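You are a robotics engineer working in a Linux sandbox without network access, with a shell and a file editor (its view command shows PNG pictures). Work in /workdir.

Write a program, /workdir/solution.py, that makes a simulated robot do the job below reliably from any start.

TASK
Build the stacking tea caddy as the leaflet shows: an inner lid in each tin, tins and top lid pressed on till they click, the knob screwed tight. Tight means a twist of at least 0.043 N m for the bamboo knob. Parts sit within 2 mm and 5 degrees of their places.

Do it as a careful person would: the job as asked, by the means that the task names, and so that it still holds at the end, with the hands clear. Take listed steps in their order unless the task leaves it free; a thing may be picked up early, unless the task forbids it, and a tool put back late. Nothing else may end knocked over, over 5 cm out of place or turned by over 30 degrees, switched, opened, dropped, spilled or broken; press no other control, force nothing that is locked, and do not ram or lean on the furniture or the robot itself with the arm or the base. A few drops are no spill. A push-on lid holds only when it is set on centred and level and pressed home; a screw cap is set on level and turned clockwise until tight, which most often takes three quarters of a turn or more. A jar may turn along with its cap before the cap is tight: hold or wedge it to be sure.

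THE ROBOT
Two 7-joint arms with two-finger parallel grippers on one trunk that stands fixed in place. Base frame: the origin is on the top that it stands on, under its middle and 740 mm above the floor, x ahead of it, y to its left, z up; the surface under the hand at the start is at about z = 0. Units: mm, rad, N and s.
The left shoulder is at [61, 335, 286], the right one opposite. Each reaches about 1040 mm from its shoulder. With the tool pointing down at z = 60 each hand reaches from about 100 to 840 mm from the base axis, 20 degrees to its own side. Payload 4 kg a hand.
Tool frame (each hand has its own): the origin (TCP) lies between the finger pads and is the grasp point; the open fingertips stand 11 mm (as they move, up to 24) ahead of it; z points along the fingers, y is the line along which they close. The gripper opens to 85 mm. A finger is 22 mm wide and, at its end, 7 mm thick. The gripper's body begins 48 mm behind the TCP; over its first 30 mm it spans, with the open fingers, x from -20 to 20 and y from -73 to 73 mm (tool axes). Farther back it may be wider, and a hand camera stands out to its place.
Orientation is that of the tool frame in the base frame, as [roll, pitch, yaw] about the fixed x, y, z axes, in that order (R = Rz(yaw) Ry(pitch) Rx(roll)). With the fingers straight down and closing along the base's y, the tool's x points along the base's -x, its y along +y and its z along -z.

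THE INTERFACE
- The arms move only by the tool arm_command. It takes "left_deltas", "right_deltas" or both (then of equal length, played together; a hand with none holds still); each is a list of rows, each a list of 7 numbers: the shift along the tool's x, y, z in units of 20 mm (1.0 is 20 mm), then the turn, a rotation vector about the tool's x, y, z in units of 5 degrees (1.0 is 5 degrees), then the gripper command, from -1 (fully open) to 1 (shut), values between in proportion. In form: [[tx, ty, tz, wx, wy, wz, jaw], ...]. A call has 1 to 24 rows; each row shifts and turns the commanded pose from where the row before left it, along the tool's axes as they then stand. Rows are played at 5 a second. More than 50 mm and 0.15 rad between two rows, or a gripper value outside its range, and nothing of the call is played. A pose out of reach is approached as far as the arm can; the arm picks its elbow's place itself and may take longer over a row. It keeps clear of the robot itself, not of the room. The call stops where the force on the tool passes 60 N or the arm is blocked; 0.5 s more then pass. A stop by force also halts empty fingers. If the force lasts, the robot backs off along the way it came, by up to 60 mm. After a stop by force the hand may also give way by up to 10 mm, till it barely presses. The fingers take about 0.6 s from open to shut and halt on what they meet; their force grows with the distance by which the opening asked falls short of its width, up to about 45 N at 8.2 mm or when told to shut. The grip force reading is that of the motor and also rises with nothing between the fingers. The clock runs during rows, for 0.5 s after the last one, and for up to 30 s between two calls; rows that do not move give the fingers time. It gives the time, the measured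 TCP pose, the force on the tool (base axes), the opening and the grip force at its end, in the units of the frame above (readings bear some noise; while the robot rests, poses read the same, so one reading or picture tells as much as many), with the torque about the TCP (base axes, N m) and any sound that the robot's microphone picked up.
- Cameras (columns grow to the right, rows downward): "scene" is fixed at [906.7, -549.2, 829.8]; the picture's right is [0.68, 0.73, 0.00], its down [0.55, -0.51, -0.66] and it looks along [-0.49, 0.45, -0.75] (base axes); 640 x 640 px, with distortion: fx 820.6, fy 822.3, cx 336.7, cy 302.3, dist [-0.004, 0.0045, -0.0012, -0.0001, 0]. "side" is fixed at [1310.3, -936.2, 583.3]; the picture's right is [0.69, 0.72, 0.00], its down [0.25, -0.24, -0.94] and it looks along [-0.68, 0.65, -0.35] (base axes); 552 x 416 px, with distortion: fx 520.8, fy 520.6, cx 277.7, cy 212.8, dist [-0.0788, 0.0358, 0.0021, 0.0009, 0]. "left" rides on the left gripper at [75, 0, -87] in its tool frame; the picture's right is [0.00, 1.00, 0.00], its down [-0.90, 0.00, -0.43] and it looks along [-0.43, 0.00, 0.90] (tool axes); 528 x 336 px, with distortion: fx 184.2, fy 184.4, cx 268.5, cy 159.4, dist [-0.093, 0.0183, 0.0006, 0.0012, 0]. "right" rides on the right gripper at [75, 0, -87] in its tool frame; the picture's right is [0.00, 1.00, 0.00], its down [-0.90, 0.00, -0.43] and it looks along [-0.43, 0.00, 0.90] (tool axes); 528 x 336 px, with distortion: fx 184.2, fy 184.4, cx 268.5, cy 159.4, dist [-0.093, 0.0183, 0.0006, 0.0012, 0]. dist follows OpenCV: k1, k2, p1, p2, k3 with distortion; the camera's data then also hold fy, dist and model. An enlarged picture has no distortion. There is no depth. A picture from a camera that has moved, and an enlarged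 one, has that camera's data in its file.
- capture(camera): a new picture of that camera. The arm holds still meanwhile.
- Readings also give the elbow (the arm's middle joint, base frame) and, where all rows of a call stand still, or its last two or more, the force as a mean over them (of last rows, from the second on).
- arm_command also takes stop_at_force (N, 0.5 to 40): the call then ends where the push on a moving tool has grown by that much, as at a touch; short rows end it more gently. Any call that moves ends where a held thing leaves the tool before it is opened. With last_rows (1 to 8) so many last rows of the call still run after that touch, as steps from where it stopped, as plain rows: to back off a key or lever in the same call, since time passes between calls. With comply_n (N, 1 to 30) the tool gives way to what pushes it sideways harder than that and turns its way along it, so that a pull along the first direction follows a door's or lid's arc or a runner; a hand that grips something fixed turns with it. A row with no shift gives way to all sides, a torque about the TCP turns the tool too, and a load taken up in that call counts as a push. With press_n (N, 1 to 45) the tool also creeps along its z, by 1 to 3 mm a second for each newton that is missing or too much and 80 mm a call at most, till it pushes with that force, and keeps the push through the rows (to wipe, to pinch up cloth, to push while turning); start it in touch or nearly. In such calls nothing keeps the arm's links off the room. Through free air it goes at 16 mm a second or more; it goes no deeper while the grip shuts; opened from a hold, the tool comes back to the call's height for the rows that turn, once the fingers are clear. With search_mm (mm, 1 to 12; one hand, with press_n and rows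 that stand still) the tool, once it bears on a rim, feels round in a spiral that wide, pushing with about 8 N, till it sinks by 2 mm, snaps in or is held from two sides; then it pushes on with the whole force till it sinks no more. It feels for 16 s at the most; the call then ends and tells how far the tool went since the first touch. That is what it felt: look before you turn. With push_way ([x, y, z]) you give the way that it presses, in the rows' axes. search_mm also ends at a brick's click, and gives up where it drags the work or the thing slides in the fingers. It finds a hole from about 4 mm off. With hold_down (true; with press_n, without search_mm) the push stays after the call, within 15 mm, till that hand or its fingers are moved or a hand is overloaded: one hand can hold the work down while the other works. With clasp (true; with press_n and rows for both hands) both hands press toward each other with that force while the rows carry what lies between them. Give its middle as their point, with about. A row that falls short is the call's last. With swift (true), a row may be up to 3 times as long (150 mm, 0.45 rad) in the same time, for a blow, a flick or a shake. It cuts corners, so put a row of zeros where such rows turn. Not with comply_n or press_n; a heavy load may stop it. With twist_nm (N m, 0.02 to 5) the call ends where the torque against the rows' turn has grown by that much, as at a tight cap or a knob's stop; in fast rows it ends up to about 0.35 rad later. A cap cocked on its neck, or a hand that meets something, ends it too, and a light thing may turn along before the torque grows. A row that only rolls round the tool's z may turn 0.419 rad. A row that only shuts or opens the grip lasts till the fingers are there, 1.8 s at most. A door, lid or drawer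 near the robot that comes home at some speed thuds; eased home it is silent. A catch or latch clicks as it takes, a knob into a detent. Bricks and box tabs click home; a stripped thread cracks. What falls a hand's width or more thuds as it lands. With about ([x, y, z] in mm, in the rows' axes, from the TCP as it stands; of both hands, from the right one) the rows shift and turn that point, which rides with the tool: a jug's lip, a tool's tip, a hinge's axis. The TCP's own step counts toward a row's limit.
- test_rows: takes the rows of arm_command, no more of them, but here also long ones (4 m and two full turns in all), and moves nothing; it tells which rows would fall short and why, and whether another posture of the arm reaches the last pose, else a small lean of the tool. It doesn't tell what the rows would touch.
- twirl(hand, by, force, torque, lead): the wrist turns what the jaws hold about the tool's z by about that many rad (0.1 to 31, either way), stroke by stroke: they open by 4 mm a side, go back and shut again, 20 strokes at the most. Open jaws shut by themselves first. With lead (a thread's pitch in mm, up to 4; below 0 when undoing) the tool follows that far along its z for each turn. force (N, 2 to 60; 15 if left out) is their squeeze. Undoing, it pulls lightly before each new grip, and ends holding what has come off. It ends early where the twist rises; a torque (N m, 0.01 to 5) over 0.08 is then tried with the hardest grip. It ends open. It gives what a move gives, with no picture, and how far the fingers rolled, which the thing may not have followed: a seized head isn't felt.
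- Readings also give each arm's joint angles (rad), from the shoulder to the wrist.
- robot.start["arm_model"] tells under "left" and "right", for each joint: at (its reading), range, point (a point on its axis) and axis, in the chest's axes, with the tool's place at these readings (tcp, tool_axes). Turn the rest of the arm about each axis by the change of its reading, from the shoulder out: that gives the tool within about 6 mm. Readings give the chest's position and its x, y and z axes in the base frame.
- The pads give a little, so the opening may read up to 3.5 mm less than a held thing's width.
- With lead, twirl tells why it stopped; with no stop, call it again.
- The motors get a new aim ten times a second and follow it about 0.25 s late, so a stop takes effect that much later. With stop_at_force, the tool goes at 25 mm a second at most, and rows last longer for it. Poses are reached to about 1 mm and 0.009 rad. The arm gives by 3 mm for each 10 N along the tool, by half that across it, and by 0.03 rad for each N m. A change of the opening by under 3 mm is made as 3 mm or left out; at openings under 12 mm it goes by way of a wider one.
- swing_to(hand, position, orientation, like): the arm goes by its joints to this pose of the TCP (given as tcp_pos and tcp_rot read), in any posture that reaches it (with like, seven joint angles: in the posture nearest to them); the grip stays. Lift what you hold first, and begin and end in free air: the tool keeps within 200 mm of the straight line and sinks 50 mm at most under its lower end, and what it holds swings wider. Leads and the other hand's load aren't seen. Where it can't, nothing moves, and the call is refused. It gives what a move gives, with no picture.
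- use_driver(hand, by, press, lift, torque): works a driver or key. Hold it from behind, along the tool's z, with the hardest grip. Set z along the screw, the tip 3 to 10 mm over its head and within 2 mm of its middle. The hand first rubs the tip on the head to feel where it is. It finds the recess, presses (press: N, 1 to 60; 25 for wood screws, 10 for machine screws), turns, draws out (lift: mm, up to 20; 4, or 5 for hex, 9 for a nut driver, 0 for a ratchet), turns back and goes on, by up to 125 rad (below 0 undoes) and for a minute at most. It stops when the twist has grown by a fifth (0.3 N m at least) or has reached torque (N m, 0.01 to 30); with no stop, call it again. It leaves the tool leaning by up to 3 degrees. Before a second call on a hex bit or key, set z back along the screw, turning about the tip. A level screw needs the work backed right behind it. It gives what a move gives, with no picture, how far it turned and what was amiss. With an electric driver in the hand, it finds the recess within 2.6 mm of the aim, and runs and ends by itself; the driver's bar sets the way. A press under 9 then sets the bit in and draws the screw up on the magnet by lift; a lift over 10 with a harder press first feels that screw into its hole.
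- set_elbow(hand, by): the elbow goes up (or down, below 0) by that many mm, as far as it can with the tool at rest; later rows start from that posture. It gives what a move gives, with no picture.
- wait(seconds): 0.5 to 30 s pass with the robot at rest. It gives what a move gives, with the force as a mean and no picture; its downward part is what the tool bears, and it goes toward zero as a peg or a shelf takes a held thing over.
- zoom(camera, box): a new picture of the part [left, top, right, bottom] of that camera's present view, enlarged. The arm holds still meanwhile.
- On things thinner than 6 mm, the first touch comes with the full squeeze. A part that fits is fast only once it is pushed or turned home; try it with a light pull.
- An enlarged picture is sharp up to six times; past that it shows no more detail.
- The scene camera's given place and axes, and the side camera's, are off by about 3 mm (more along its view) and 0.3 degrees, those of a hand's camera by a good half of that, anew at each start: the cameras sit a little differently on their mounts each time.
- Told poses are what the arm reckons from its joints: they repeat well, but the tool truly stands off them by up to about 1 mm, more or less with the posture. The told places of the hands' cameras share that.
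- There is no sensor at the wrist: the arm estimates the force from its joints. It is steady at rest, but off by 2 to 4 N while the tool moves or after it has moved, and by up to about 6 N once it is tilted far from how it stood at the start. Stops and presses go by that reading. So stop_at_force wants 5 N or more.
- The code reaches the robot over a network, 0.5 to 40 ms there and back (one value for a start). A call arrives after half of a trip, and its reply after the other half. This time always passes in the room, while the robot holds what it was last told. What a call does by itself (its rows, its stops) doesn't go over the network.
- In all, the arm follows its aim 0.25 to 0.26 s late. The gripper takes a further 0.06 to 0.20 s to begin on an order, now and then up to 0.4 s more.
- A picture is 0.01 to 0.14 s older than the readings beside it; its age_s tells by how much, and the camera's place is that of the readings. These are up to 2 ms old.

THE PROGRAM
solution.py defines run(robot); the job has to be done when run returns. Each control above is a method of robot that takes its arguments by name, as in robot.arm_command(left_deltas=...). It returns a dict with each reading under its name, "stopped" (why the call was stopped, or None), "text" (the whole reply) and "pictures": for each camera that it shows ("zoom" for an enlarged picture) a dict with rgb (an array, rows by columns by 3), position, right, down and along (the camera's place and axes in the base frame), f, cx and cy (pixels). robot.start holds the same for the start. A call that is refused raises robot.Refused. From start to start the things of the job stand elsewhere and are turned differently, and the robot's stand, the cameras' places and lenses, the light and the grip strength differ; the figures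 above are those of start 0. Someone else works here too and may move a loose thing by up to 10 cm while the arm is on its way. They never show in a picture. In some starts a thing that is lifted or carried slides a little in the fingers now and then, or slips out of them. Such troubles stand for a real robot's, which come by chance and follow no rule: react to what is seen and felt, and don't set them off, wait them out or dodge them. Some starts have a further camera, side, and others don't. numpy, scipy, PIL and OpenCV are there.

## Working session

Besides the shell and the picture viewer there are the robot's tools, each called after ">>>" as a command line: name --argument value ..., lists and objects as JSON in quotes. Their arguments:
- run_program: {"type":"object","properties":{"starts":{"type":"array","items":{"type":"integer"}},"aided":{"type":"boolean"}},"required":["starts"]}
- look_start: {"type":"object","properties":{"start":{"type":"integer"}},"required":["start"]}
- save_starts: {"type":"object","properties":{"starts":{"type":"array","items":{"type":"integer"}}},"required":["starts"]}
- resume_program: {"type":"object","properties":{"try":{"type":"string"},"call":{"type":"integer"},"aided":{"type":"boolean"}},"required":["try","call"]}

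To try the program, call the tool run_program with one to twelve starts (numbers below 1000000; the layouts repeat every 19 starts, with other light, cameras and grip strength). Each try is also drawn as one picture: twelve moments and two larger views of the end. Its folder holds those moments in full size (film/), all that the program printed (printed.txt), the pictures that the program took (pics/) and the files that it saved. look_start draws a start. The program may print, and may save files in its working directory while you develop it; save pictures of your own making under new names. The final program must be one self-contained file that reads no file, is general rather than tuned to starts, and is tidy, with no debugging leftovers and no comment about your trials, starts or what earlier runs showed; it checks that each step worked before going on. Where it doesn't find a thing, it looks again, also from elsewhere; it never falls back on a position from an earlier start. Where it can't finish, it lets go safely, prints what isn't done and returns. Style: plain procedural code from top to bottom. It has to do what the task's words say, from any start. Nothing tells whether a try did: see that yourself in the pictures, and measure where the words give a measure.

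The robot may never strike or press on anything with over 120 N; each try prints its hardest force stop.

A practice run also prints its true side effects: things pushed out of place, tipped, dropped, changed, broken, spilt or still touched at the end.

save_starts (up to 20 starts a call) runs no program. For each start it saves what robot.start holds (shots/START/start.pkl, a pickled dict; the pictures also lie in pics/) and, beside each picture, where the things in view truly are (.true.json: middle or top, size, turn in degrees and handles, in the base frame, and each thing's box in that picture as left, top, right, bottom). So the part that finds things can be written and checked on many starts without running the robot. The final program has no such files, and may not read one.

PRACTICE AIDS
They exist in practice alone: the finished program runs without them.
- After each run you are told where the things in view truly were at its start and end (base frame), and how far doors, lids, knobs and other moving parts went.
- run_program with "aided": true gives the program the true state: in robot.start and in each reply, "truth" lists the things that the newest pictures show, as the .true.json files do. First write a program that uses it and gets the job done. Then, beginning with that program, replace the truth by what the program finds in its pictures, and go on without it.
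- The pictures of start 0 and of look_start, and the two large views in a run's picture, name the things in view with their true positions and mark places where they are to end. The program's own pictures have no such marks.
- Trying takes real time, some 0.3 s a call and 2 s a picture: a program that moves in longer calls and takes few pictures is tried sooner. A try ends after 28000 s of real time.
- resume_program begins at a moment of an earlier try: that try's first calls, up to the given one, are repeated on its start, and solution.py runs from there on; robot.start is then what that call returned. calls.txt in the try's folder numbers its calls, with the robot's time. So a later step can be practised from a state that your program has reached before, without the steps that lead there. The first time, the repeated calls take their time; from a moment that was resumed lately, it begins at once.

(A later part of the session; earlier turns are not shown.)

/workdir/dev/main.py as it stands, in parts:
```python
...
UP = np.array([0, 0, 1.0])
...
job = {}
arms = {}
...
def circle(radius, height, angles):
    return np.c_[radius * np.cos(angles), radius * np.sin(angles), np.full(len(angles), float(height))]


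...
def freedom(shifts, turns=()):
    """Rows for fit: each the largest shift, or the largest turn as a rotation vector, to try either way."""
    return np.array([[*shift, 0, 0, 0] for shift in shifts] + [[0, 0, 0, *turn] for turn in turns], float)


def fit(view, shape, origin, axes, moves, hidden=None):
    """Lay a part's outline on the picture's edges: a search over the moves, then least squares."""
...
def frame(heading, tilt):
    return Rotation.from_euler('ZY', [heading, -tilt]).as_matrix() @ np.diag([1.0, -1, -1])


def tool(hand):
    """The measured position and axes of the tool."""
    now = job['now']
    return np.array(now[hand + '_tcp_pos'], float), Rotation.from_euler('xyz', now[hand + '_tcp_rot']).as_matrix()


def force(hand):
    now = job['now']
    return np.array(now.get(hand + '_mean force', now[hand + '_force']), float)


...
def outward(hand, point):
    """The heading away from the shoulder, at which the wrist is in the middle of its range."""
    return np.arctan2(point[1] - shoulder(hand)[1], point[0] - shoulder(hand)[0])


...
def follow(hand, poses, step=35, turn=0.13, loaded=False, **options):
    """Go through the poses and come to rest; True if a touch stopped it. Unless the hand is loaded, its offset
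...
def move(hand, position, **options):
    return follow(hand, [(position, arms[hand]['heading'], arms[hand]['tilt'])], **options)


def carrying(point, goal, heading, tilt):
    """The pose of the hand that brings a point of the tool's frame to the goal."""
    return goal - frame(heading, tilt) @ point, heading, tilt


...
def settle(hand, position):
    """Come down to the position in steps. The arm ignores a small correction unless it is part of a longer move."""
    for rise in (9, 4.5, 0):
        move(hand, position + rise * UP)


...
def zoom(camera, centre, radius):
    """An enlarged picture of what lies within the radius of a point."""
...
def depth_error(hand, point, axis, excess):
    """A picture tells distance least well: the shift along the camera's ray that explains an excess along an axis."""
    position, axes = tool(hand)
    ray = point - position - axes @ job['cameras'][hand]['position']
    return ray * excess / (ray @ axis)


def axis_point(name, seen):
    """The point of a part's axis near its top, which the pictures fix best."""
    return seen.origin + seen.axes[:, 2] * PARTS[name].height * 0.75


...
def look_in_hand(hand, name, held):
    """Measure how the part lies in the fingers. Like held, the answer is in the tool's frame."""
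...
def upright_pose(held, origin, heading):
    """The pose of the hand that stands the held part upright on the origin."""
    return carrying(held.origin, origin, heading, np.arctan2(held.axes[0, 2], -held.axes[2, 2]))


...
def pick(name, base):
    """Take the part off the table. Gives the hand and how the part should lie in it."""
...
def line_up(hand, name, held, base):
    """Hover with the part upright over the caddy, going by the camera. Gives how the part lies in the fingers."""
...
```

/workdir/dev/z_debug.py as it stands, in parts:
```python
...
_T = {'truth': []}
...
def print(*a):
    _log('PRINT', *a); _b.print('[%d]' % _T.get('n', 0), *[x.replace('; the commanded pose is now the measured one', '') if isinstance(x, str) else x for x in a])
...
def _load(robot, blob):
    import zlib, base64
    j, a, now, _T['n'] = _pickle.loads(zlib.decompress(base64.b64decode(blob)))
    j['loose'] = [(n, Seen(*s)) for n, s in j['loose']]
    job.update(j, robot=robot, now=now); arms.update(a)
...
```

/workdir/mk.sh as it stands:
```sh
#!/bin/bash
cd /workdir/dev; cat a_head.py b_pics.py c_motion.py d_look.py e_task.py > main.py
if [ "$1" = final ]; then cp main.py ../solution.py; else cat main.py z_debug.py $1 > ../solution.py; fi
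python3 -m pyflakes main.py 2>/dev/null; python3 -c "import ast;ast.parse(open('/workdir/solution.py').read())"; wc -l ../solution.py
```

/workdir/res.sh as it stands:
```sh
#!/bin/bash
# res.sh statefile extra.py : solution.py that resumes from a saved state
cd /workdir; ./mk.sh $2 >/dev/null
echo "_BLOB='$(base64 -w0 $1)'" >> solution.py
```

View /tmp/m.png

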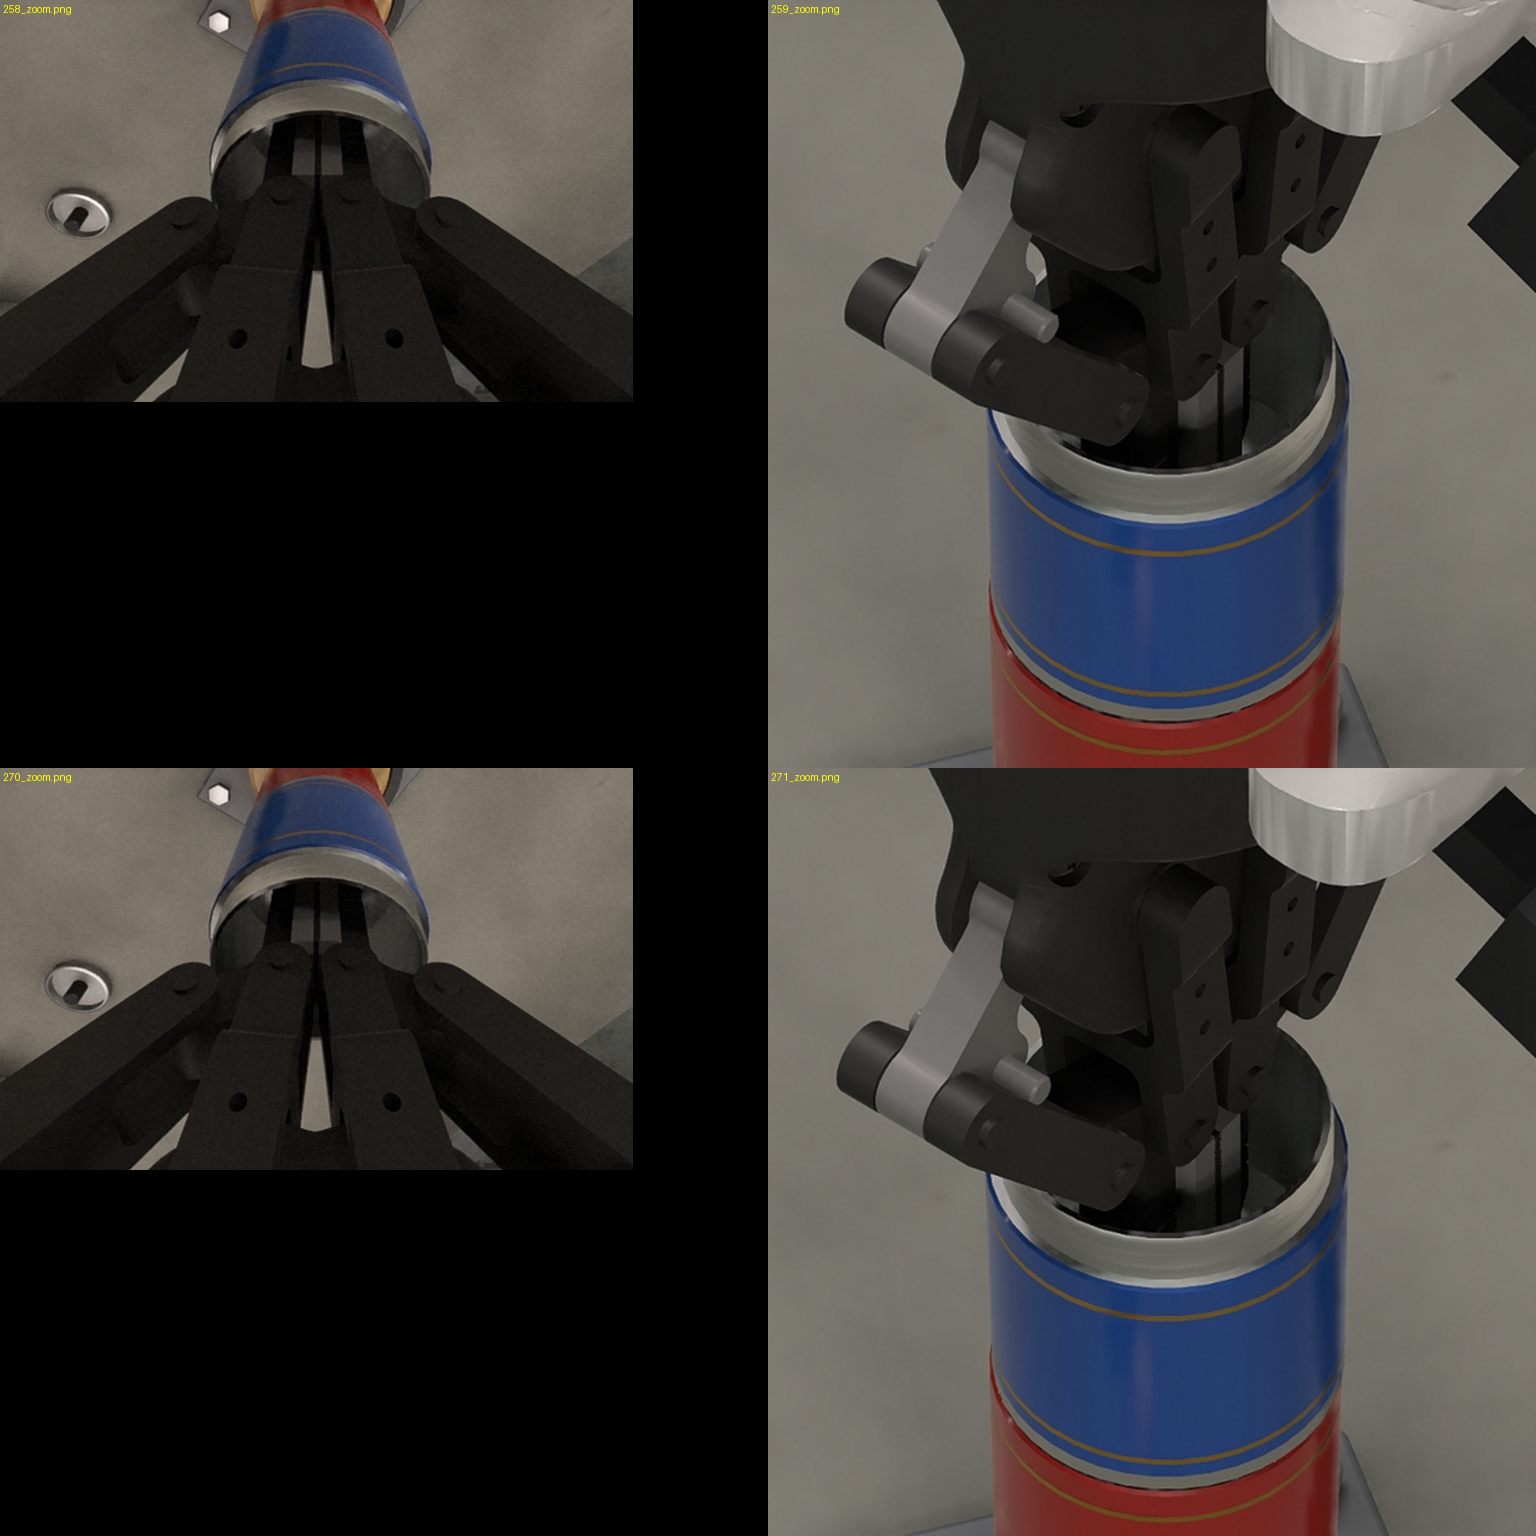

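```bash
cd /workdir && ls runs/045_start17/*.bin && cat > dev/x8.py <<'EOF'
def edge2(hand, held, seat, lean0, back, push, dip):
    goal, heading, tilt = upright_pose(held, seat, arms[hand]['heading'])
    lean, radius = lean0 if tilt < 0.1 else -lean0, 24.4
    low_side = circle(-np.sign(lean), 0, [heading])[0]
    edge = held.origin + radius * low_side @ frame(heading, tilt)
    poses = [carrying(edge, seat + (radius + beyond) * low_side + rise * UP, heading, tilt + leaning)
             for beyond, rise, leaning in [(-back, 25, lean), (-back, 12, lean), (-back, 6 - dip, lean), (push, 6 - dip, lean),
                                           (push, 6 - dip, 0), (0, -0.5, 0)]]
    follow(hand, poses[:1])
    settle(hand, poses[1][0])
    follow(hand, poses[2:], 1.5, 0.035, stop_at_force=7)
    return tool(hand)[0][2] - goal[2]

def measure(hand, tin, base):
    origin = np.r_[job['axis'][hand][:2], base]
    h = outward(hand, origin)
    move(hand, np.r_[arms[hand]['position'][:2], base + 57 + 70])
    follow(hand, [(np.r_[origin[:2], base + 57 + 65] - circle(35, 0, [h])[0], h, 0)])
    centre = origin + UP * 40
    view = zoom(hand, centre, 46)
    ray = (centre - view['position']) / np.linalg.norm(centre - view['position'])
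    seen = fit(view, 'tin', origin, np.eye(3), freedom([*5 * np.eye(3)[:2], 6 * ray]))
    p = axis_point(tin, seen)
    job['axis'][hand] = (p - depth_error(hand, p, UP, p[2] - 57 * .75 - base)) * [1, 1, 0]

def run(robot):
    _load(robot, _BLOB)
    job['now'] = robot.start
    tin, base = TIN
    hand, held = pick('inner lid', base + 51)
    a0 = job['axis'][hand].copy()
    for params in PARAMS:
        for off in OFFS:
            held = line_up(hand, 'inner lid', held, base + 51)
            measure(hand, tin, base)
            held = line_up(hand, 'inner lid', held, base + 51)
            R = frame(arms[hand]['heading'], 0)
            short = edge2(hand, held, job['axis'][hand] + UP * (base + 51) + R @ np.r_[off, 0], *params)
            F = force(hand); st = bool(job['now']['stopped'])
            h2 = look_in_hand(hand, 'inner lid', held); p, Rr = tool(hand)
            tt = [(t['centre'][2], t['tilt']) for t in _T['truth'] if t['name'] == 'inner lid' and t['centre'][2] > base + 40]
            _b.print(params, off, 'axis', (job['axis'][hand] - a0)[:2], 'short %.1f' % short, 'F', F, st, 'seen m %.2f rise %.1f tilt %.1f' % (h2.match, (p + Rr @ h2.origin)[2] - base - 51, np.degrees(np.arccos(min(1, (Rr @ h2.axes)[2, 2])))), 'true', tt)
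            held = h2
OFFS = [(0, 0), (0, 1.2), (0, -1.2), (0, 2), (0, -2), (1.5, 1.2), (1.5, -1.2), (-1.5, 1.2), (-1.5, -1.2)]
PARAMS = [(0.16, 2, 1.5, 3), (0.3, 4, 3.5, 3)]
TIN = ('green tin', 22)
EOF
./res.sh runs/045_start13/state_87_inner_lid73.bin x8.py
```

```text
runs/045_start17/state_130_inner_lid121.bin
runs/045_start17/state_146_blue_tin118.bin
runs/045_start17/state_200_inner_lid169.bin
runs/045_start17/state_231_top_lid166.bin
runs/045_start17/state_262_knob189.bin
runs/045_start17/state_277_screw.bin
runs/045_start17/state_37_green_tin22.bin
runs/045_start17/state_68_inner_lid73.bin
runs/045_start17/state_84_red_tin70.bin
```

>>> resume_program --try "runs/045_start13" --call 87 --aided true

```text
start 13: the program crashed; ended at 302 s after 130 calls; force stops 0; side effects: none; picture: runs/049_start13/film.png
truly, at the start (base frame, mm): inner lid middle [334.0, -119.0, 8.0], turned 109.0 degrees; inner lid middle [199.0, 7.0, 8.0], turned 113.0 degrees; inner lid middle [618.0, 34.0, 8.0], turned -169.0 degrees; green stacking tin middle [713.0, 5.0, 29.0], turned 161.0 degrees; red stacking tin middle [366.0, 74.0, 29.0], turned -136.0 degrees; blue stacking tin middle [277.0, 96.0, 29.0], turned 173.0 degrees; top lid middle [470.0, 108.0, 17.0], turned -86.0 degrees; bamboo knob middle [584.0, -119.0, 13.0], turned 174.0 degrees; leaflet middle [551.0, 294.0, 133.0], turned 6.0 degrees; bamboo caddy foot middle [470.0, -50.0, 19.0], turned 0.0 degrees
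truly, at the end (base frame, mm): inner lid middle [469.0, -50.0, 84.0], turned 131.0 degrees; inner lid middle [199.0, 7.0, 8.0], turned 113.0 degrees; inner lid middle [618.0, 34.0, 8.0], turned -169.0 degrees; green stacking tin middle [469.0, -49.0, 51.0], turned 124.0 degrees; red stacking tin middle [366.0, 74.0, 29.0], turned -136.0 degrees; blue stacking tin middle [277.0, 96.0, 29.0], turned 173.0 degrees; top lid middle [470.0, 108.0, 17.0], turned -86.0 degrees; bamboo knob middle [584.0, -119.0, 13.0], turned 174.0 degrees; bamboo caddy foot middle [469.0, -49.0, 19.0], turned -2.0 degrees; leaflet middle [551.0, 294.0, 133.0], turned 6.0 degrees
(0.16, 2, 1.5, 3) (0, 0) axis [-0.  -0.1] short 3.3 F [ 0.8 -1.2  0.7] True seen m 0.61 rise 3.3 tilt 3.7 true [(85.0, 4)]
(0.16, 2, 1.5, 3) (0, 1.2) axis [-1.2 -0.1] short 2.9 F [-1.8  1.3  6.1] False seen m 0.64 rise 2.9 tilt 3.0 true [(84.0, 3)]
(0.16, 2, 1.5, 3) (0, -1.2) axis [-2. -1.] short -0.0 F [ 1.  -1.2  2.4] False seen m 0.63 rise -0.0 tilt 0.2 true [(82.0, 1)]
(0.16, 2, 1.5, 3) (0, 2) axis [-1.3 -0.3] short 3.8 F [-0.2  0.3  8.3] False seen m 0.64 rise 3.7 tilt 0.3 true [(86.0, 1)]
(0.16, 2, 1.5, 3) (0, -2) axis [-1.7 -1.3] short -0.5 F [-2.4  0.   5.5] True seen m 0.60 rise -0.5 tilt 0.4 true [(81.0, 0)]
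(0.16, 2, 1.5, 3) (1.5, 1.2) axis [-0.5 -0.7] short 3.6 F [-1.8  0.2  6.9] False seen m 0.61 rise 3.5 tilt 0.6 true [(85.0, 1)]
(0.16, 2, 1.5, 3) (1.5, -1.2) axis [-0.1 -2.2] short 3.3 F [-1.1 -0.6  1.8] True seen m 0.65 rise 3.4 tilt 3.0 true [(85.0, 4)]
(0.16, 2, 1.5, 3) (-1.5, 1.2) axis [ 0.5 -1.4] short 2.5 F [ 0.  -0.4  2.3] True seen m 0.65 rise 2.4 tilt 5.1 true [(84.0, 6)]
(0.16, 2, 1.5, 3) (-1.5, -1.2) axis [-1.3 -1.2] short 3.1 F [ 0.5 -3.3  6.5] False seen m 0.63 rise 2.9 tilt 2.0 true [(85.0, 2)]
Traceback (most recent call last):
  File "solution.py", line 1188, in run
    short = edge2(hand, held, job['axis'][hand] + UP * (base + 51) + R @ np.r_[off, 0], *params)
  File "solution.py", line 1159, in edge2
    follow(hand, poses[:1])
    ~~~~~~^^^^^^^^^^^^^^^^^
  File "solution.py", line 383, in follow
    outcome = play(hand, rows + [grip_row(hand)] * (0 if options else 2), **options)
  File "solution.py", line 356, in play
    raise Trouble(reply['stopped'] or 'a pose was out of reach')
<run_path>.Trouble: stopped in row 5 (left hand): the held thing left the tool; the commanded pose is now the measured one
```

```bash
cd /workdir && ls runs/045_start16/*.bin && sed -i 's/^PARAMS = .*/PARAMS = [(0.25, 4, 3.5, 4.8)]/' dev/x8.py && ./res.sh runs/045_start16/state_*_inner_lid73.bin x8.py
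```

```text
runs/045_start16/state_132_inner_lid121.bin
runs/045_start16/state_148_blue_tin118.bin
runs/045_start16/state_182_inner_lid169.bin
runs/045_start16/state_198_top_lid166.bin
runs/045_start16/state_226_knob189.bin
runs/045_start16/state_241_screw.bin
runs/045_start16/state_36_green_tin22.bin
runs/045_start16/state_68_inner_lid73.bin
runs/045_start16/state_98_red_tin70.bin
```

>>> resume_program --try "runs/045_start16" --call 68 --aided true

```text
start 16: the program ran to its end; ended at 269 s after 126 calls; force stops 0; side effects: caddy plug is still touched; picture: runs/050_start16/film.png
truly, at the start (base frame, mm): inner lid middle [413.0, -79.0, 8.0], turned 68.0 degrees; inner lid middle [619.0, -29.0, 8.0], turned 63.0 degrees; inner lid middle [407.0, 210.0, 8.0], turned -35.0 degrees; green stacking tin middle [196.0, 213.0, 29.0], turned -156.0 degrees; red stacking tin middle [591.0, 162.0, 29.0], turned 31.0 degrees; blue stacking tin middle [773.0, 109.0, 29.0], turned 25.0 degrees; top lid middle [297.0, -54.0, 17.0], turned -14.0 degrees; bamboo knob middle [248.0, 40.0, 13.0], turned -86.0 degrees; leaflet middle [511.0, -240.0, 133.0], turned 176.0 degrees; bamboo caddy foot middle [430.0, 50.0, 19.0], turned -180.0 degrees
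truly, at the end (base frame, mm): inner lid middle [413.0, -79.0, 8.0], turned 68.0 degrees; inner lid middle [427.0, 48.0, 82.0], turned 87.0 degrees; inner lid middle [407.0, 210.0, 8.0], turned -35.0 degrees; green stacking tin middle [428.0, 49.0, 52.0], turned 174.0 degrees; red stacking tin middle [591.0, 162.0, 29.0], turned 31.0 degrees; blue stacking tin middle [773.0, 109.0, 29.0], turned 25.0 degrees; top lid middle [297.0, -54.0, 17.0], turned -14.0 degrees; bamboo knob middle [248.0, 40.0, 13.0], turned -86.0 degrees; bamboo caddy foot middle [429.0, 49.0, 19.0], turned -180.0 degrees; leaflet middle [511.0, -240.0, 133.0], turned 176.0 degrees
(0.25, 4, 3.5, 4.8) (0, 0) axis [-0.  -0.6] short 0.1 F [-0.3 -1.2  4.8] False seen m 0.61 rise 0.1 tilt 0.4 true [(82.0, 1)]
(0.25, 4, 3.5, 4.8) (0, 1.2) axis [-0.8 -1.7] short -0.1 F [0.9 1.2 4.4] False seen m 0.60 rise -0.1 tilt 0.3 true [(81.0, 1)]
(0.25, 4, 3.5, 4.8) (0, -1.2) axis [ 0.3 -0. ] short -0.2 F [ 0.5 -0.7  0.7] False seen m 0.58 rise -0.2 tilt 0.2 true [(81.0, 0)]
(0.25, 4, 3.5, 4.8) (0, 2) axis [-0.9 -0.9] short 4.7 F [1.8 1.7 1.1] True seen m 0.62 rise 4.7 tilt 0.3 true [(86.0, 1)]
(0.25, 4, 3.5, 4.8) (0, -2) axis [ 0.2 -1.1] short -0.0 F [-0.2 -1.2  2.9] False seen m 0.58 rise -0.0 tilt 0.2 true [(82.0, 1)]
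(0.25, 4, 3.5, 4.8) (1.5, 1.2) axis [-1.4 -0.4] short -0.3 F [-0.8 -1.7  2.2] False seen m 0.58 rise -0.3 tilt 0.2 true [(82.0, 1)]
(0.25, 4, 3.5, 4.8) (1.5, -1.2) axis [ 0.4 -0.8] short -0.2 F [ 0.8 -0.2  1.1] False seen m 0.59 rise -0.2 tilt 0.4 true [(82.0, 1)]
(0.25, 4, 3.5, 4.8) (-1.5, 1.2) axis [-0.4  0.1] short -0.3 F [-0.1  1.5  0.7] False seen m 0.62 rise -0.3 tilt 0.9 true [(82.0, 1)]
(0.25, 4, 3.5, 4.8) (-1.5, -1.2) axis [-0.5 -1.8] short 0.6 F [0.8 1.4 3.7] False seen m 0.60 rise 0.6 tilt 1.2 true [(82.0, 1)]
```

```bash
cd /workdir && sed -i "s/^PARAMS = .*/PARAMS = [(0.25, 4, 3, 5.4)]/; s/^TIN = .*/TIN = ('blue tin', 118)/" dev/x8.py && ./res.sh runs/045_start16/state_182_inner_lid169.bin x8.py
```

```text
(no output)
```

>>> resume_program --try "runs/045_start16" --call 182 --aided true

```text
start 16: the program ran to its end; ended at 441 s after 126 calls; force stops 0; side effects: caddy plug is still touched; picture: runs/051_start16/film.png
truly, at the start (base frame, mm): inner lid middle [413.0, -79.0, 8.0], turned 68.0 degrees; inner lid middle [619.0, -29.0, 8.0], turned 63.0 degrees; inner lid middle [407.0, 210.0, 8.0], turned -35.0 degrees; green stacking tin middle [196.0, 213.0, 29.0], turned -156.0 degrees; red stacking tin middle [591.0, 162.0, 29.0], turned 31.0 degrees; blue stacking tin middle [773.0, 109.0, 29.0], turned 25.0 degrees; top lid middle [297.0, -54.0, 17.0], turned -14.0 degrees; bamboo knob middle [248.0, 40.0, 13.0], turned -86.0 degrees; leaflet middle [511.0, -240.0, 133.0], turned 176.0 degrees; bamboo caddy foot middle [430.0, 50.0, 19.0], turned -180.0 degrees
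truly, at the end (base frame, mm): inner lid middle [461.0, 27.0, 177.0], turned 78.0 degrees; inner lid middle [351.0, 120.0, 82.0], turned 115.0 degrees; inner lid middle [345.0, 127.0, 129.0], turned -25.0 degrees; green stacking tin middle [355.0, 115.0, 52.0], turned -157.0 degrees; red stacking tin middle [349.0, 122.0, 99.0], turned 39.0 degrees; blue stacking tin middle [343.0, 129.0, 146.0], turned 32.0 degrees; top lid middle [297.0, -54.0, 17.0], turned -14.0 degrees; bamboo knob middle [248.0, 40.0, 13.0], turned -86.0 degrees; bamboo caddy foot middle [359.0, 111.0, 20.0], turned -151.0 degrees; leaflet middle [511.0, -240.0, 133.0], turned 176.0 degrees
(0.25, 4, 3, 5.4) (0, 0) axis [-0.1  0.1] short 3.1 F [ 0.6 -2.7  1.7] True seen m 0.39 rise 3.1 tilt 0.3 true [(180.0, 7)]
(0.25, 4, 3, 5.4) (0, 1.2) axis [ 5.9 -6.1] short -0.8 F [ 0.5 -0.9  1.2] False seen m 0.52 rise -0.8 tilt 0.5 true [(177.0, 1)]
(0.25, 4, 3, 5.4) (0, -1.2) axis [ 12.3 -10.8] short -1.0 F [ 0.7 -0.6  0.3] False seen m 0.58 rise -1.0 tilt 0.1 true [(177.0, 1)]
(0.25, 4, 3, 5.4) (0, 2) axis [ 17.5 -12.2] short -0.6 F [ 0.9 -1.1  1.2] False seen m 0.53 rise -0.7 tilt 0.5 true [(177.0, 1)]
(0.25, 4, 3, 5.4) (0, -2) axis [ 22.3 -16.8] short -0.6 F [ 1.2 -1.4  0.9] False seen m 0.54 rise -0.6 tilt 0.1 true [(177.0, 1)]
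(0.25, 4, 3, 5.4) (1.5, 1.2) axis [ 24.7 -18.5] short -0.2 F [ 1.7 -1.5  1.4] False seen m 0.56 rise -0.2 tilt 0.3 true [(178.0, 1)]
(0.25, 4, 3, 5.4) (1.5, -1.2) axis [ 29.1 -22.3] short -0.8 F [ 0.8 -0.3  0.2] False seen m 0.59 rise -0.8 tilt 0.4 true [(177.0, 0)]
(0.25, 4, 3, 5.4) (-1.5, 1.2) axis [ 31.3 -24. ] short -0.6 F [ 1.4 -0.1  1.3] False seen m 0.50 rise -0.7 tilt 0.4 true [(177.0, 0)]
(0.25, 4, 3, 5.4) (-1.5, -1.2) axis [ 32.5 -24.9] short -0.5 F [ 1.4 -0.9  1.6] False seen m 0.58 rise -0.5 tilt 0.2 true [(177.0, 1)]
```

```bash
cd /workdir && head -30 runs/051_start16/log.txt | cut -c1-260; cat runs/051_start16/printed.txt | head -5
```

```text
[184 286]   see inner lid m 0.69 [413.4 -78.9   8.2] tilt 0.0 err [0.4 0.1 0.2] tilt 0
[184 286] GRASP inner lid left [413.4 -78.9  30. ] turn 0 tilt 0
[189 296]   held inner lid m 0.51 moved [ 0.1  0.5 -0. ] pitch -0.4 w 12.8 err [ 0.9 -0.3  0.8] tilt 0
[194 300]   held inner lid m 0.50 moved [-0.1  0.4 -0. ] pitch 0.5 w 12.8 err [-0.2 -1.1  0. ] tilt 0
[200 310]   ODD [('inner lid', 180, 7)]
[200 310]   held inner lid m 0.39 moved [-1.6  1.   0. ] pitch -0.0 w 12.8 err [-1.8 -0.3  0.3] tilt 7
[202 312]   ODD [('inner lid', 207, 7), ('inner lid', 82, 11), ('inner lid', 129, 11), ('green stacking tin', 52, 11), ('red stacking tin', 99, 11), ('blue stacking tin', 146, 11), ('bamboo caddy foot', 21, 11)]
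[202 312]   held inner lid m 0.47 moved [ 7.3 -2.2 -6.2] pitch -11.0 w 12.8 err [ 4.6 -1.5  6.7] tilt 7
[204 313]   ODD [('inner lid', 202, 4), ('inner lid', 82, 11), ('inner lid', 129, 11), ('green stacking tin', 52, 11), ('red stacking tin', 99, 11), ('blue stacking tin', 146, 11), ('bamboo caddy foot', 20, 11)]
[204 313]   held inner lid m 0.61 moved [-5.2  1.3  6.8] pitch 3.8 w 12.8 err [ 0.  -0.3 -0.2] tilt 4
[206 315]   ODD [('inner lid', 82, 11), ('inner lid', 129, 11), ('green stacking tin', 52, 11), ('red stacking tin', 99, 11), ('blue stacking tin', 146, 11), ('bamboo caddy foot', 20, 11)]
[206 315]   held inner lid m 0.59 moved [-0.2 -0.1 -0. ] pitch 0.6 w 12.8 err [-0.  -0.7 -0.7] tilt 1
[209 317]   ODD [('inner lid', 218, 7), ('inner lid', 82, 11), ('inner lid', 129, 11), ('green stacking tin', 52, 11), ('red stacking tin', 99, 11), ('blue stacking tin', 146, 11), ('bamboo caddy foot', 20, 11)]
[211 319]   ODD [('inner lid', 82, 11), ('inner lid', 129, 11), ('green stacking tin', 52, 11), ('red stacking tin', 99, 11), ('blue stacking tin', 146, 11), ('bamboo caddy foot', 20, 11)]
[211 319]   held inner lid m 0.56 moved [ 0.3 -0.3 -0. ] pitch 0.2 w 12.8 err [ 0.   0.2 -1. ] tilt 1
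[217 329]   held inner lid m 0.52 moved [-0.2  0.3  0. ] pitch -0.4 w 12.8 err [ 0.1 -0.1 -0.6] tilt 1
[219 331]   held inner lid m 0.58 moved [ 0. -0.  0.] pitch 0.3 w 12.8 err [-0.7  0.3 -0.8] tilt 1
[222 333]   ODD [('inner lid', 218, 7), ('inner lid', 82, 11), ('inner lid', 129, 11), ('green stacking tin', 52, 11), ('red stacking tin', 99, 11), ('blue stacking tin', 146, 11), ('bamboo caddy foot', 20, 11)]
[224 335]   ODD [('inner lid', 82, 11), ('inner lid', 129, 11), ('green stacking tin', 52, 11), ('red stacking tin', 99, 11), ('blue stacking tin', 146, 11), ('bamboo caddy foot', 20, 11)]
[224 335]   held inner lid m 0.59 moved [-0.1 -0.  -0. ] pitch 0.1 w 12.8 err [ 0.1 -0.7 -0.8] tilt 1
[230 345]   held inner lid m 0.58 moved [ 0.2  0.2 -0. ] pitch 0.1 w 12.8 err [-0.1 -0.1 -0.8] tilt 1
[232 347]   held inner lid m 0.59 moved [ 0.1 -0.4 -0. ] pitch 0.2 w 12.8 err [ 0.7 -0.5 -0.8] tilt 1
[235 349]   ODD [('inner lid', 218, 7), ('inner lid', 82, 11), ('inner lid', 129, 11), ('green stacking tin', 52, 11), ('red stacking tin', 99, 11), ('blue stacking tin', 146, 11), ('bamboo caddy foot', 20, 11)]
[237 351]   ODD [('inner lid', 82, 11), ('inner lid', 129, 11), ('green stacking tin', 52, 11), ('red stacking tin', 99, 11), ('blue stacking tin', 146, 11), ('bamboo caddy foot', 20, 11)]
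[237 351]   held inner lid m 0.57 moved [0.  0.3 0. ] pitch -0.3 w 12.8 err [ 0.1 -0.6 -0.8] tilt 1
[243 361]   held inner lid m 0.53 moved [ 0.4 -0.   0. ] pitch -0.2 w 12.8 err [-0.1 -0.9 -0.5] tilt 1
[245 363]   held inner lid m 0.57 moved [-0.7  0.2  0. ] pitch 0.1 w 12.8 err [-0.8  0.2 -1.1] tilt 1
[248 365]   ODD [('inner lid', 217, 7), ('inner lid', 82, 11), ('inner lid', 129, 11), ('green stacking tin', 52, 11), ('red stacking tin', 99, 11), ('blue stacking tin', 146, 11), ('bamboo caddy foot', 20, 11)]
[250 367]   ODD [('inner lid', 82, 11), ('inner lid', 129, 11), ('green stacking tin', 52, 11), ('red stacking tin', 99, 11), ('blue stacking tin', 146, 11), ('bamboo caddy foot', 20, 11)]
[250 367]   held inner lid m 0.58 moved [-0.2  0.1  0. ] pitch 0.5 w 12.8 err [-0.9  0.1 -0.4] tilt 0
(0.25, 4, 3, 5.4) (0, 0) axis [-0.1  0.1] short 3.1 F [ 0.6 -2.7  1.7] True seen m 0.39 rise 3.1 tilt 0.3 true [(180.0, 7)]
(0.25, 4, 3, 5.4) (0, 1.2) axis [ 5.9 -6.1] short -0.8 F [ 0.5 -0.9  1.2] False seen m 0.52 rise -0.8 tilt 0.5 true [(177.0, 1)]
(0.25, 4, 3, 5.4) (0, -1.2) axis [ 12.3 -10.8] short -1.0 F [ 0.7 -0.6  0.3] False seen m 0.58 rise -1.0 tilt 0.1 true [(177.0, 1)]
(0.25, 4, 3, 5.4) (0, 2) axis [ 17.5 -12.2] short -0.6 F [ 0.9 -1.1  1.2] False seen m 0.53 rise -0.7 tilt 0.5 true [(177.0, 1)]
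(0.25, 4, 3, 5.4) (0, -2) axis [ 22.3 -16.8] short -0.6 F [ 1.2 -1.4  0.9] False seen m 0.54 rise -0.6 tilt 0.1 true [(177.0, 1)]
```

View /workdir/runs/051_start16/film.png

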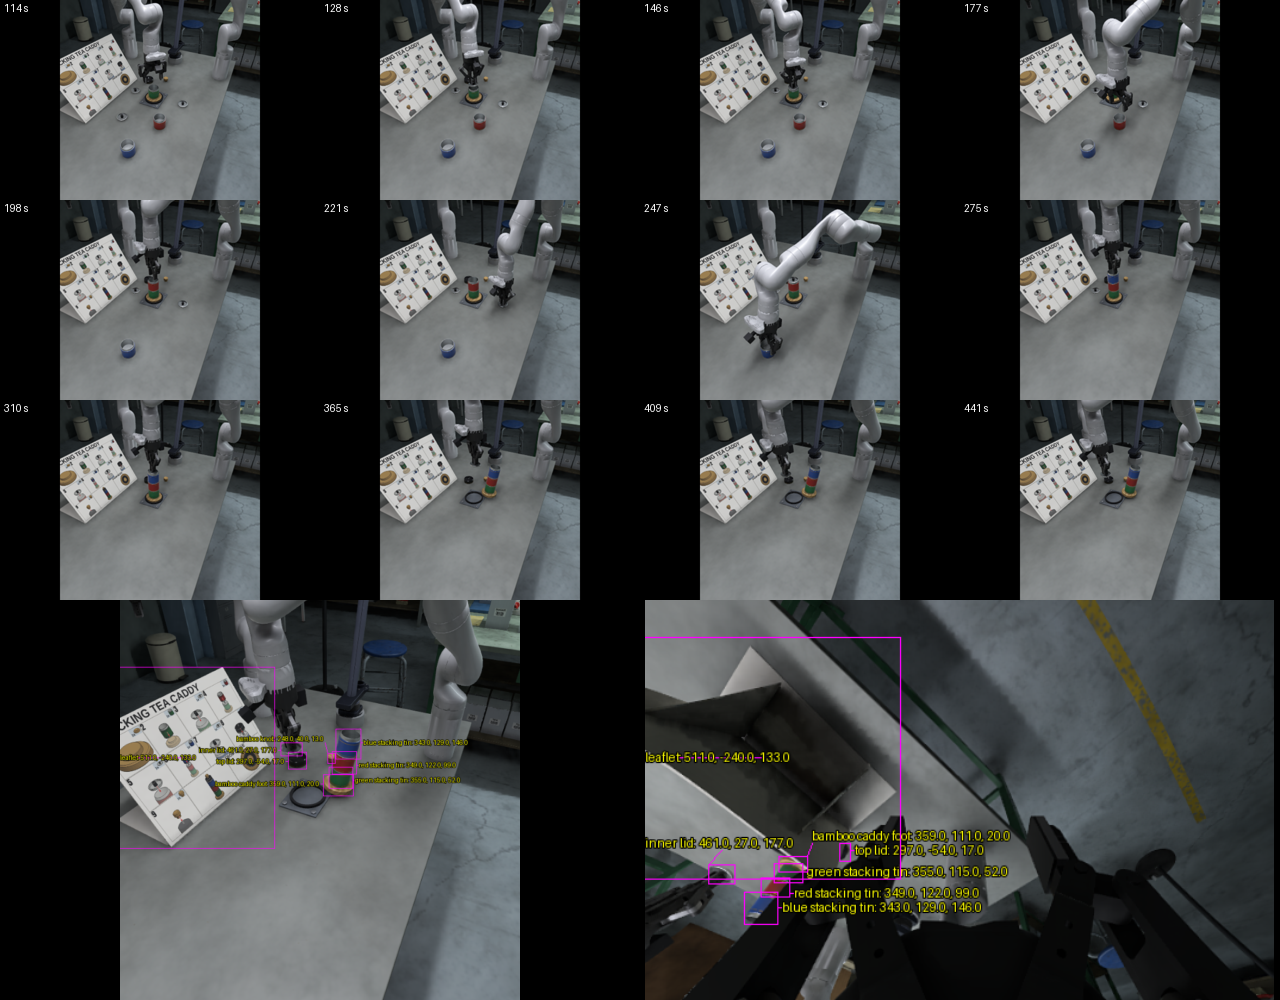

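```bash
cd /workdir && python3 - <<'EOF'
s = open('dev/x8.py').read()
s = s.replace("""    return tool(hand)[0][2] - goal[2]

def measure""", """    return tool(hand)[0][2] - goal[2], [carrying(edge, seat + (radius + b) * low_side + r * UP, heading, tilt + lean) for b, r in ((0, 3), (-2, 12))]

def measure""")
s = s.replace("short = edge2(", "short, out = edge2(")
s = s.replace("            held = h2\n", "            follow(hand, out, 3, 0.04)\n")
s = s.replace("PARAMS = [(0.25, 4, 3, 5.4)]", "PARAMS = [(0.25, 4, 3.5, 3.8), (0.32, 4.5, 4, 3.8)]")
open('dev/x8.py', 'w').write(s)
EOF
./res.sh runs/045_start16/state_182_inner_lid169.bin x8.py
```

```text
(no output)
```

>>> resume_program --try "runs/045_start16" --call 182 --aided true

```text
start 16: the program ran to its end; ended at 651 s after 266 calls; force stops 0; side effects: caddy plug is still touched; picture: runs/052_start16/film.png
truly, at the start (base frame, mm): inner lid middle [413.0, -79.0, 8.0], turned 68.0 degrees; inner lid middle [619.0, -29.0, 8.0], turned 63.0 degrees; inner lid middle [407.0, 210.0, 8.0], turned -35.0 degrees; green stacking tin middle [196.0, 213.0, 29.0], turned -156.0 degrees; red stacking tin middle [591.0, 162.0, 29.0], turned 31.0 degrees; blue stacking tin middle [773.0, 109.0, 29.0], turned 25.0 degrees; top lid middle [297.0, -54.0, 17.0], turned -14.0 degrees; bamboo knob middle [248.0, 40.0, 13.0], turned -86.0 degrees; leaflet middle [511.0, -240.0, 133.0], turned 176.0 degrees; bamboo caddy foot middle [430.0, 50.0, 19.0], turned -180.0 degrees
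truly, at the end (base frame, mm): inner lid middle [430.0, 52.0, 197.0], turned 69.0 degrees; green stacking tin middle [430.0, 51.0, 51.0], turned 172.0 degrees; red stacking tin middle [430.0, 51.0, 99.0], turned 10.0 degrees; blue stacking tin middle [430.0, 51.0, 147.0], turned 2.0 degrees; top lid middle [297.0, -54.0, 17.0], turned -14.0 degrees; bamboo knob middle [248.0, 40.0, 13.0], turned -86.0 degrees; bamboo caddy foot middle [430.0, 51.0, 19.0], turned 179.0 degrees; leaflet middle [511.0, -240.0, 133.0], turned 176.0 degrees
(0.25, 4, 3.5, 3.8) (0, 0) axis [-0.3 -0.2] short 0.6 F [-0.9 -1.5  3.7] False seen m 0.46 rise 0.6 tilt 0.2 true [(178.0, 1)]
(0.25, 4, 3.5, 3.8) (0, 1.2) axis [0.1 0. ] short 0.9 F [ 1.5 -0.3  3.2] False seen m 0.47 rise 0.9 tilt 0.3 true [(178.0, 1)]
(0.25, 4, 3.5, 3.8) (0, -1.2) axis [0.1 0.1] short 0.5 F [-0.2 -0.9  1.8] False seen m 0.48 rise 0.5 tilt 0.2 true [(177.0, 0)]
(0.25, 4, 3.5, 3.8) (0, 2) axis [0.1 0.2] short 0.6 F [ 0.1 -0.2  2.2] False seen m 0.49 rise 0.6 tilt 0.2 true [(178.0, 1)]
(0.25, 4, 3.5, 3.8) (0, -2) axis [0.1 0.1] short 1.1 F [-1.3 -2.3  2.4] False seen m 0.51 rise 1.2 tilt 0.3 true [(178.0, 1)]
(0.25, 4, 3.5, 3.8) (1.5, 1.2) axis [0.3 0.2] short 0.6 F [-0.9  0.3  2.5] False seen m 0.50 rise 0.6 tilt 0.4 true [(178.0, 0)]
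(0.25, 4, 3.5, 3.8) (1.5, -1.2) axis [ 0.6 -0.3] short 0.9 F [-0.3 -1.5  3.4] False seen m 0.53 rise 0.9 tilt 0.7 true [(178.0, 1)]
(0.25, 4, 3.5, 3.8) (-1.5, 1.2) axis [ 0.9 -0.3] short 0.8 F [ 2.5 -1.5  1.8] False seen m 0.47 rise 0.8 tilt 0.4 true [(178.0, 1)]
(0.25, 4, 3.5, 3.8) (-1.5, -1.2) axis [ 0.7 -0.1] short 5.8 F [-0.4 -2.1  0.4] True seen m 0.53 rise 5.9 tilt 2.5 true [(183.0, 3)]
(0.32, 4.5, 4, 3.8) (0, 0) axis [0.8 0.1] short 0.6 F [ 1.4 -3.   2.8] False seen m 0.52 rise 0.6 tilt 0.3 true [(178.0, 0)]
(0.32, 4.5, 4, 3.8) (0, 1.2) axis [0.5 0.2] short 0.6 F [ 1.9 -2.6  2.3] False seen m 0.51 rise 0.6 tilt 0.4 true [(177.0, 0)]
(0.32, 4.5, 4, 3.8) (0, -1.2) axis [0.5 0.1] short 0.3 F [-0.6 -2.1  3.5] False seen m 0.52 rise 0.3 tilt 0.7 true [(177.0, 0)]
(0.32, 4.5, 4, 3.8) (0, 2) axis [0.6 0.5] short 0.5 F [ 3.  -1.2  1.2] False seen m 0.48 rise 0.6 tilt 0.3 true [(178.0, 0)]
(0.32, 4.5, 4, 3.8) (0, -2) axis [0.4 0.4] short 0.8 F [ 0.1 -2.7  2.3] False seen m 0.51 rise 0.8 tilt 0.3 true [(178.0, 0)]
(0.32, 4.5, 4, 3.8) (1.5, 1.2) axis [0.1 0.8] short 0.3 F [ 0.6 -2.8  2.2] False seen m 0.53 rise 0.3 tilt 0.5 true [(177.0, 0)]
(0.32, 4.5, 4, 3.8) (1.5, -1.2) axis [0.6 0.9] short 4.0 F [-0.9 -0.5  8.6] False seen m 0.51 rise 4.0 tilt 1.6 true [(181.0, 2)]
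(0.32, 4.5, 4, 3.8) (-1.5, 1.2) axis [1.  0.8] short 0.4 F [ 1.2 -1.8  2.4] False seen m 0.49 rise 0.4 tilt 0.5 true [(178.0, 1)]
(0.32, 4.5, 4, 3.8) (-1.5, -1.2) axis [0.5 0.8] short 3.6 F [ 1.  -2.1  7.9] False seen m 0.48 rise 3.6 tilt 1.8 true [(181.0, 2)]
```

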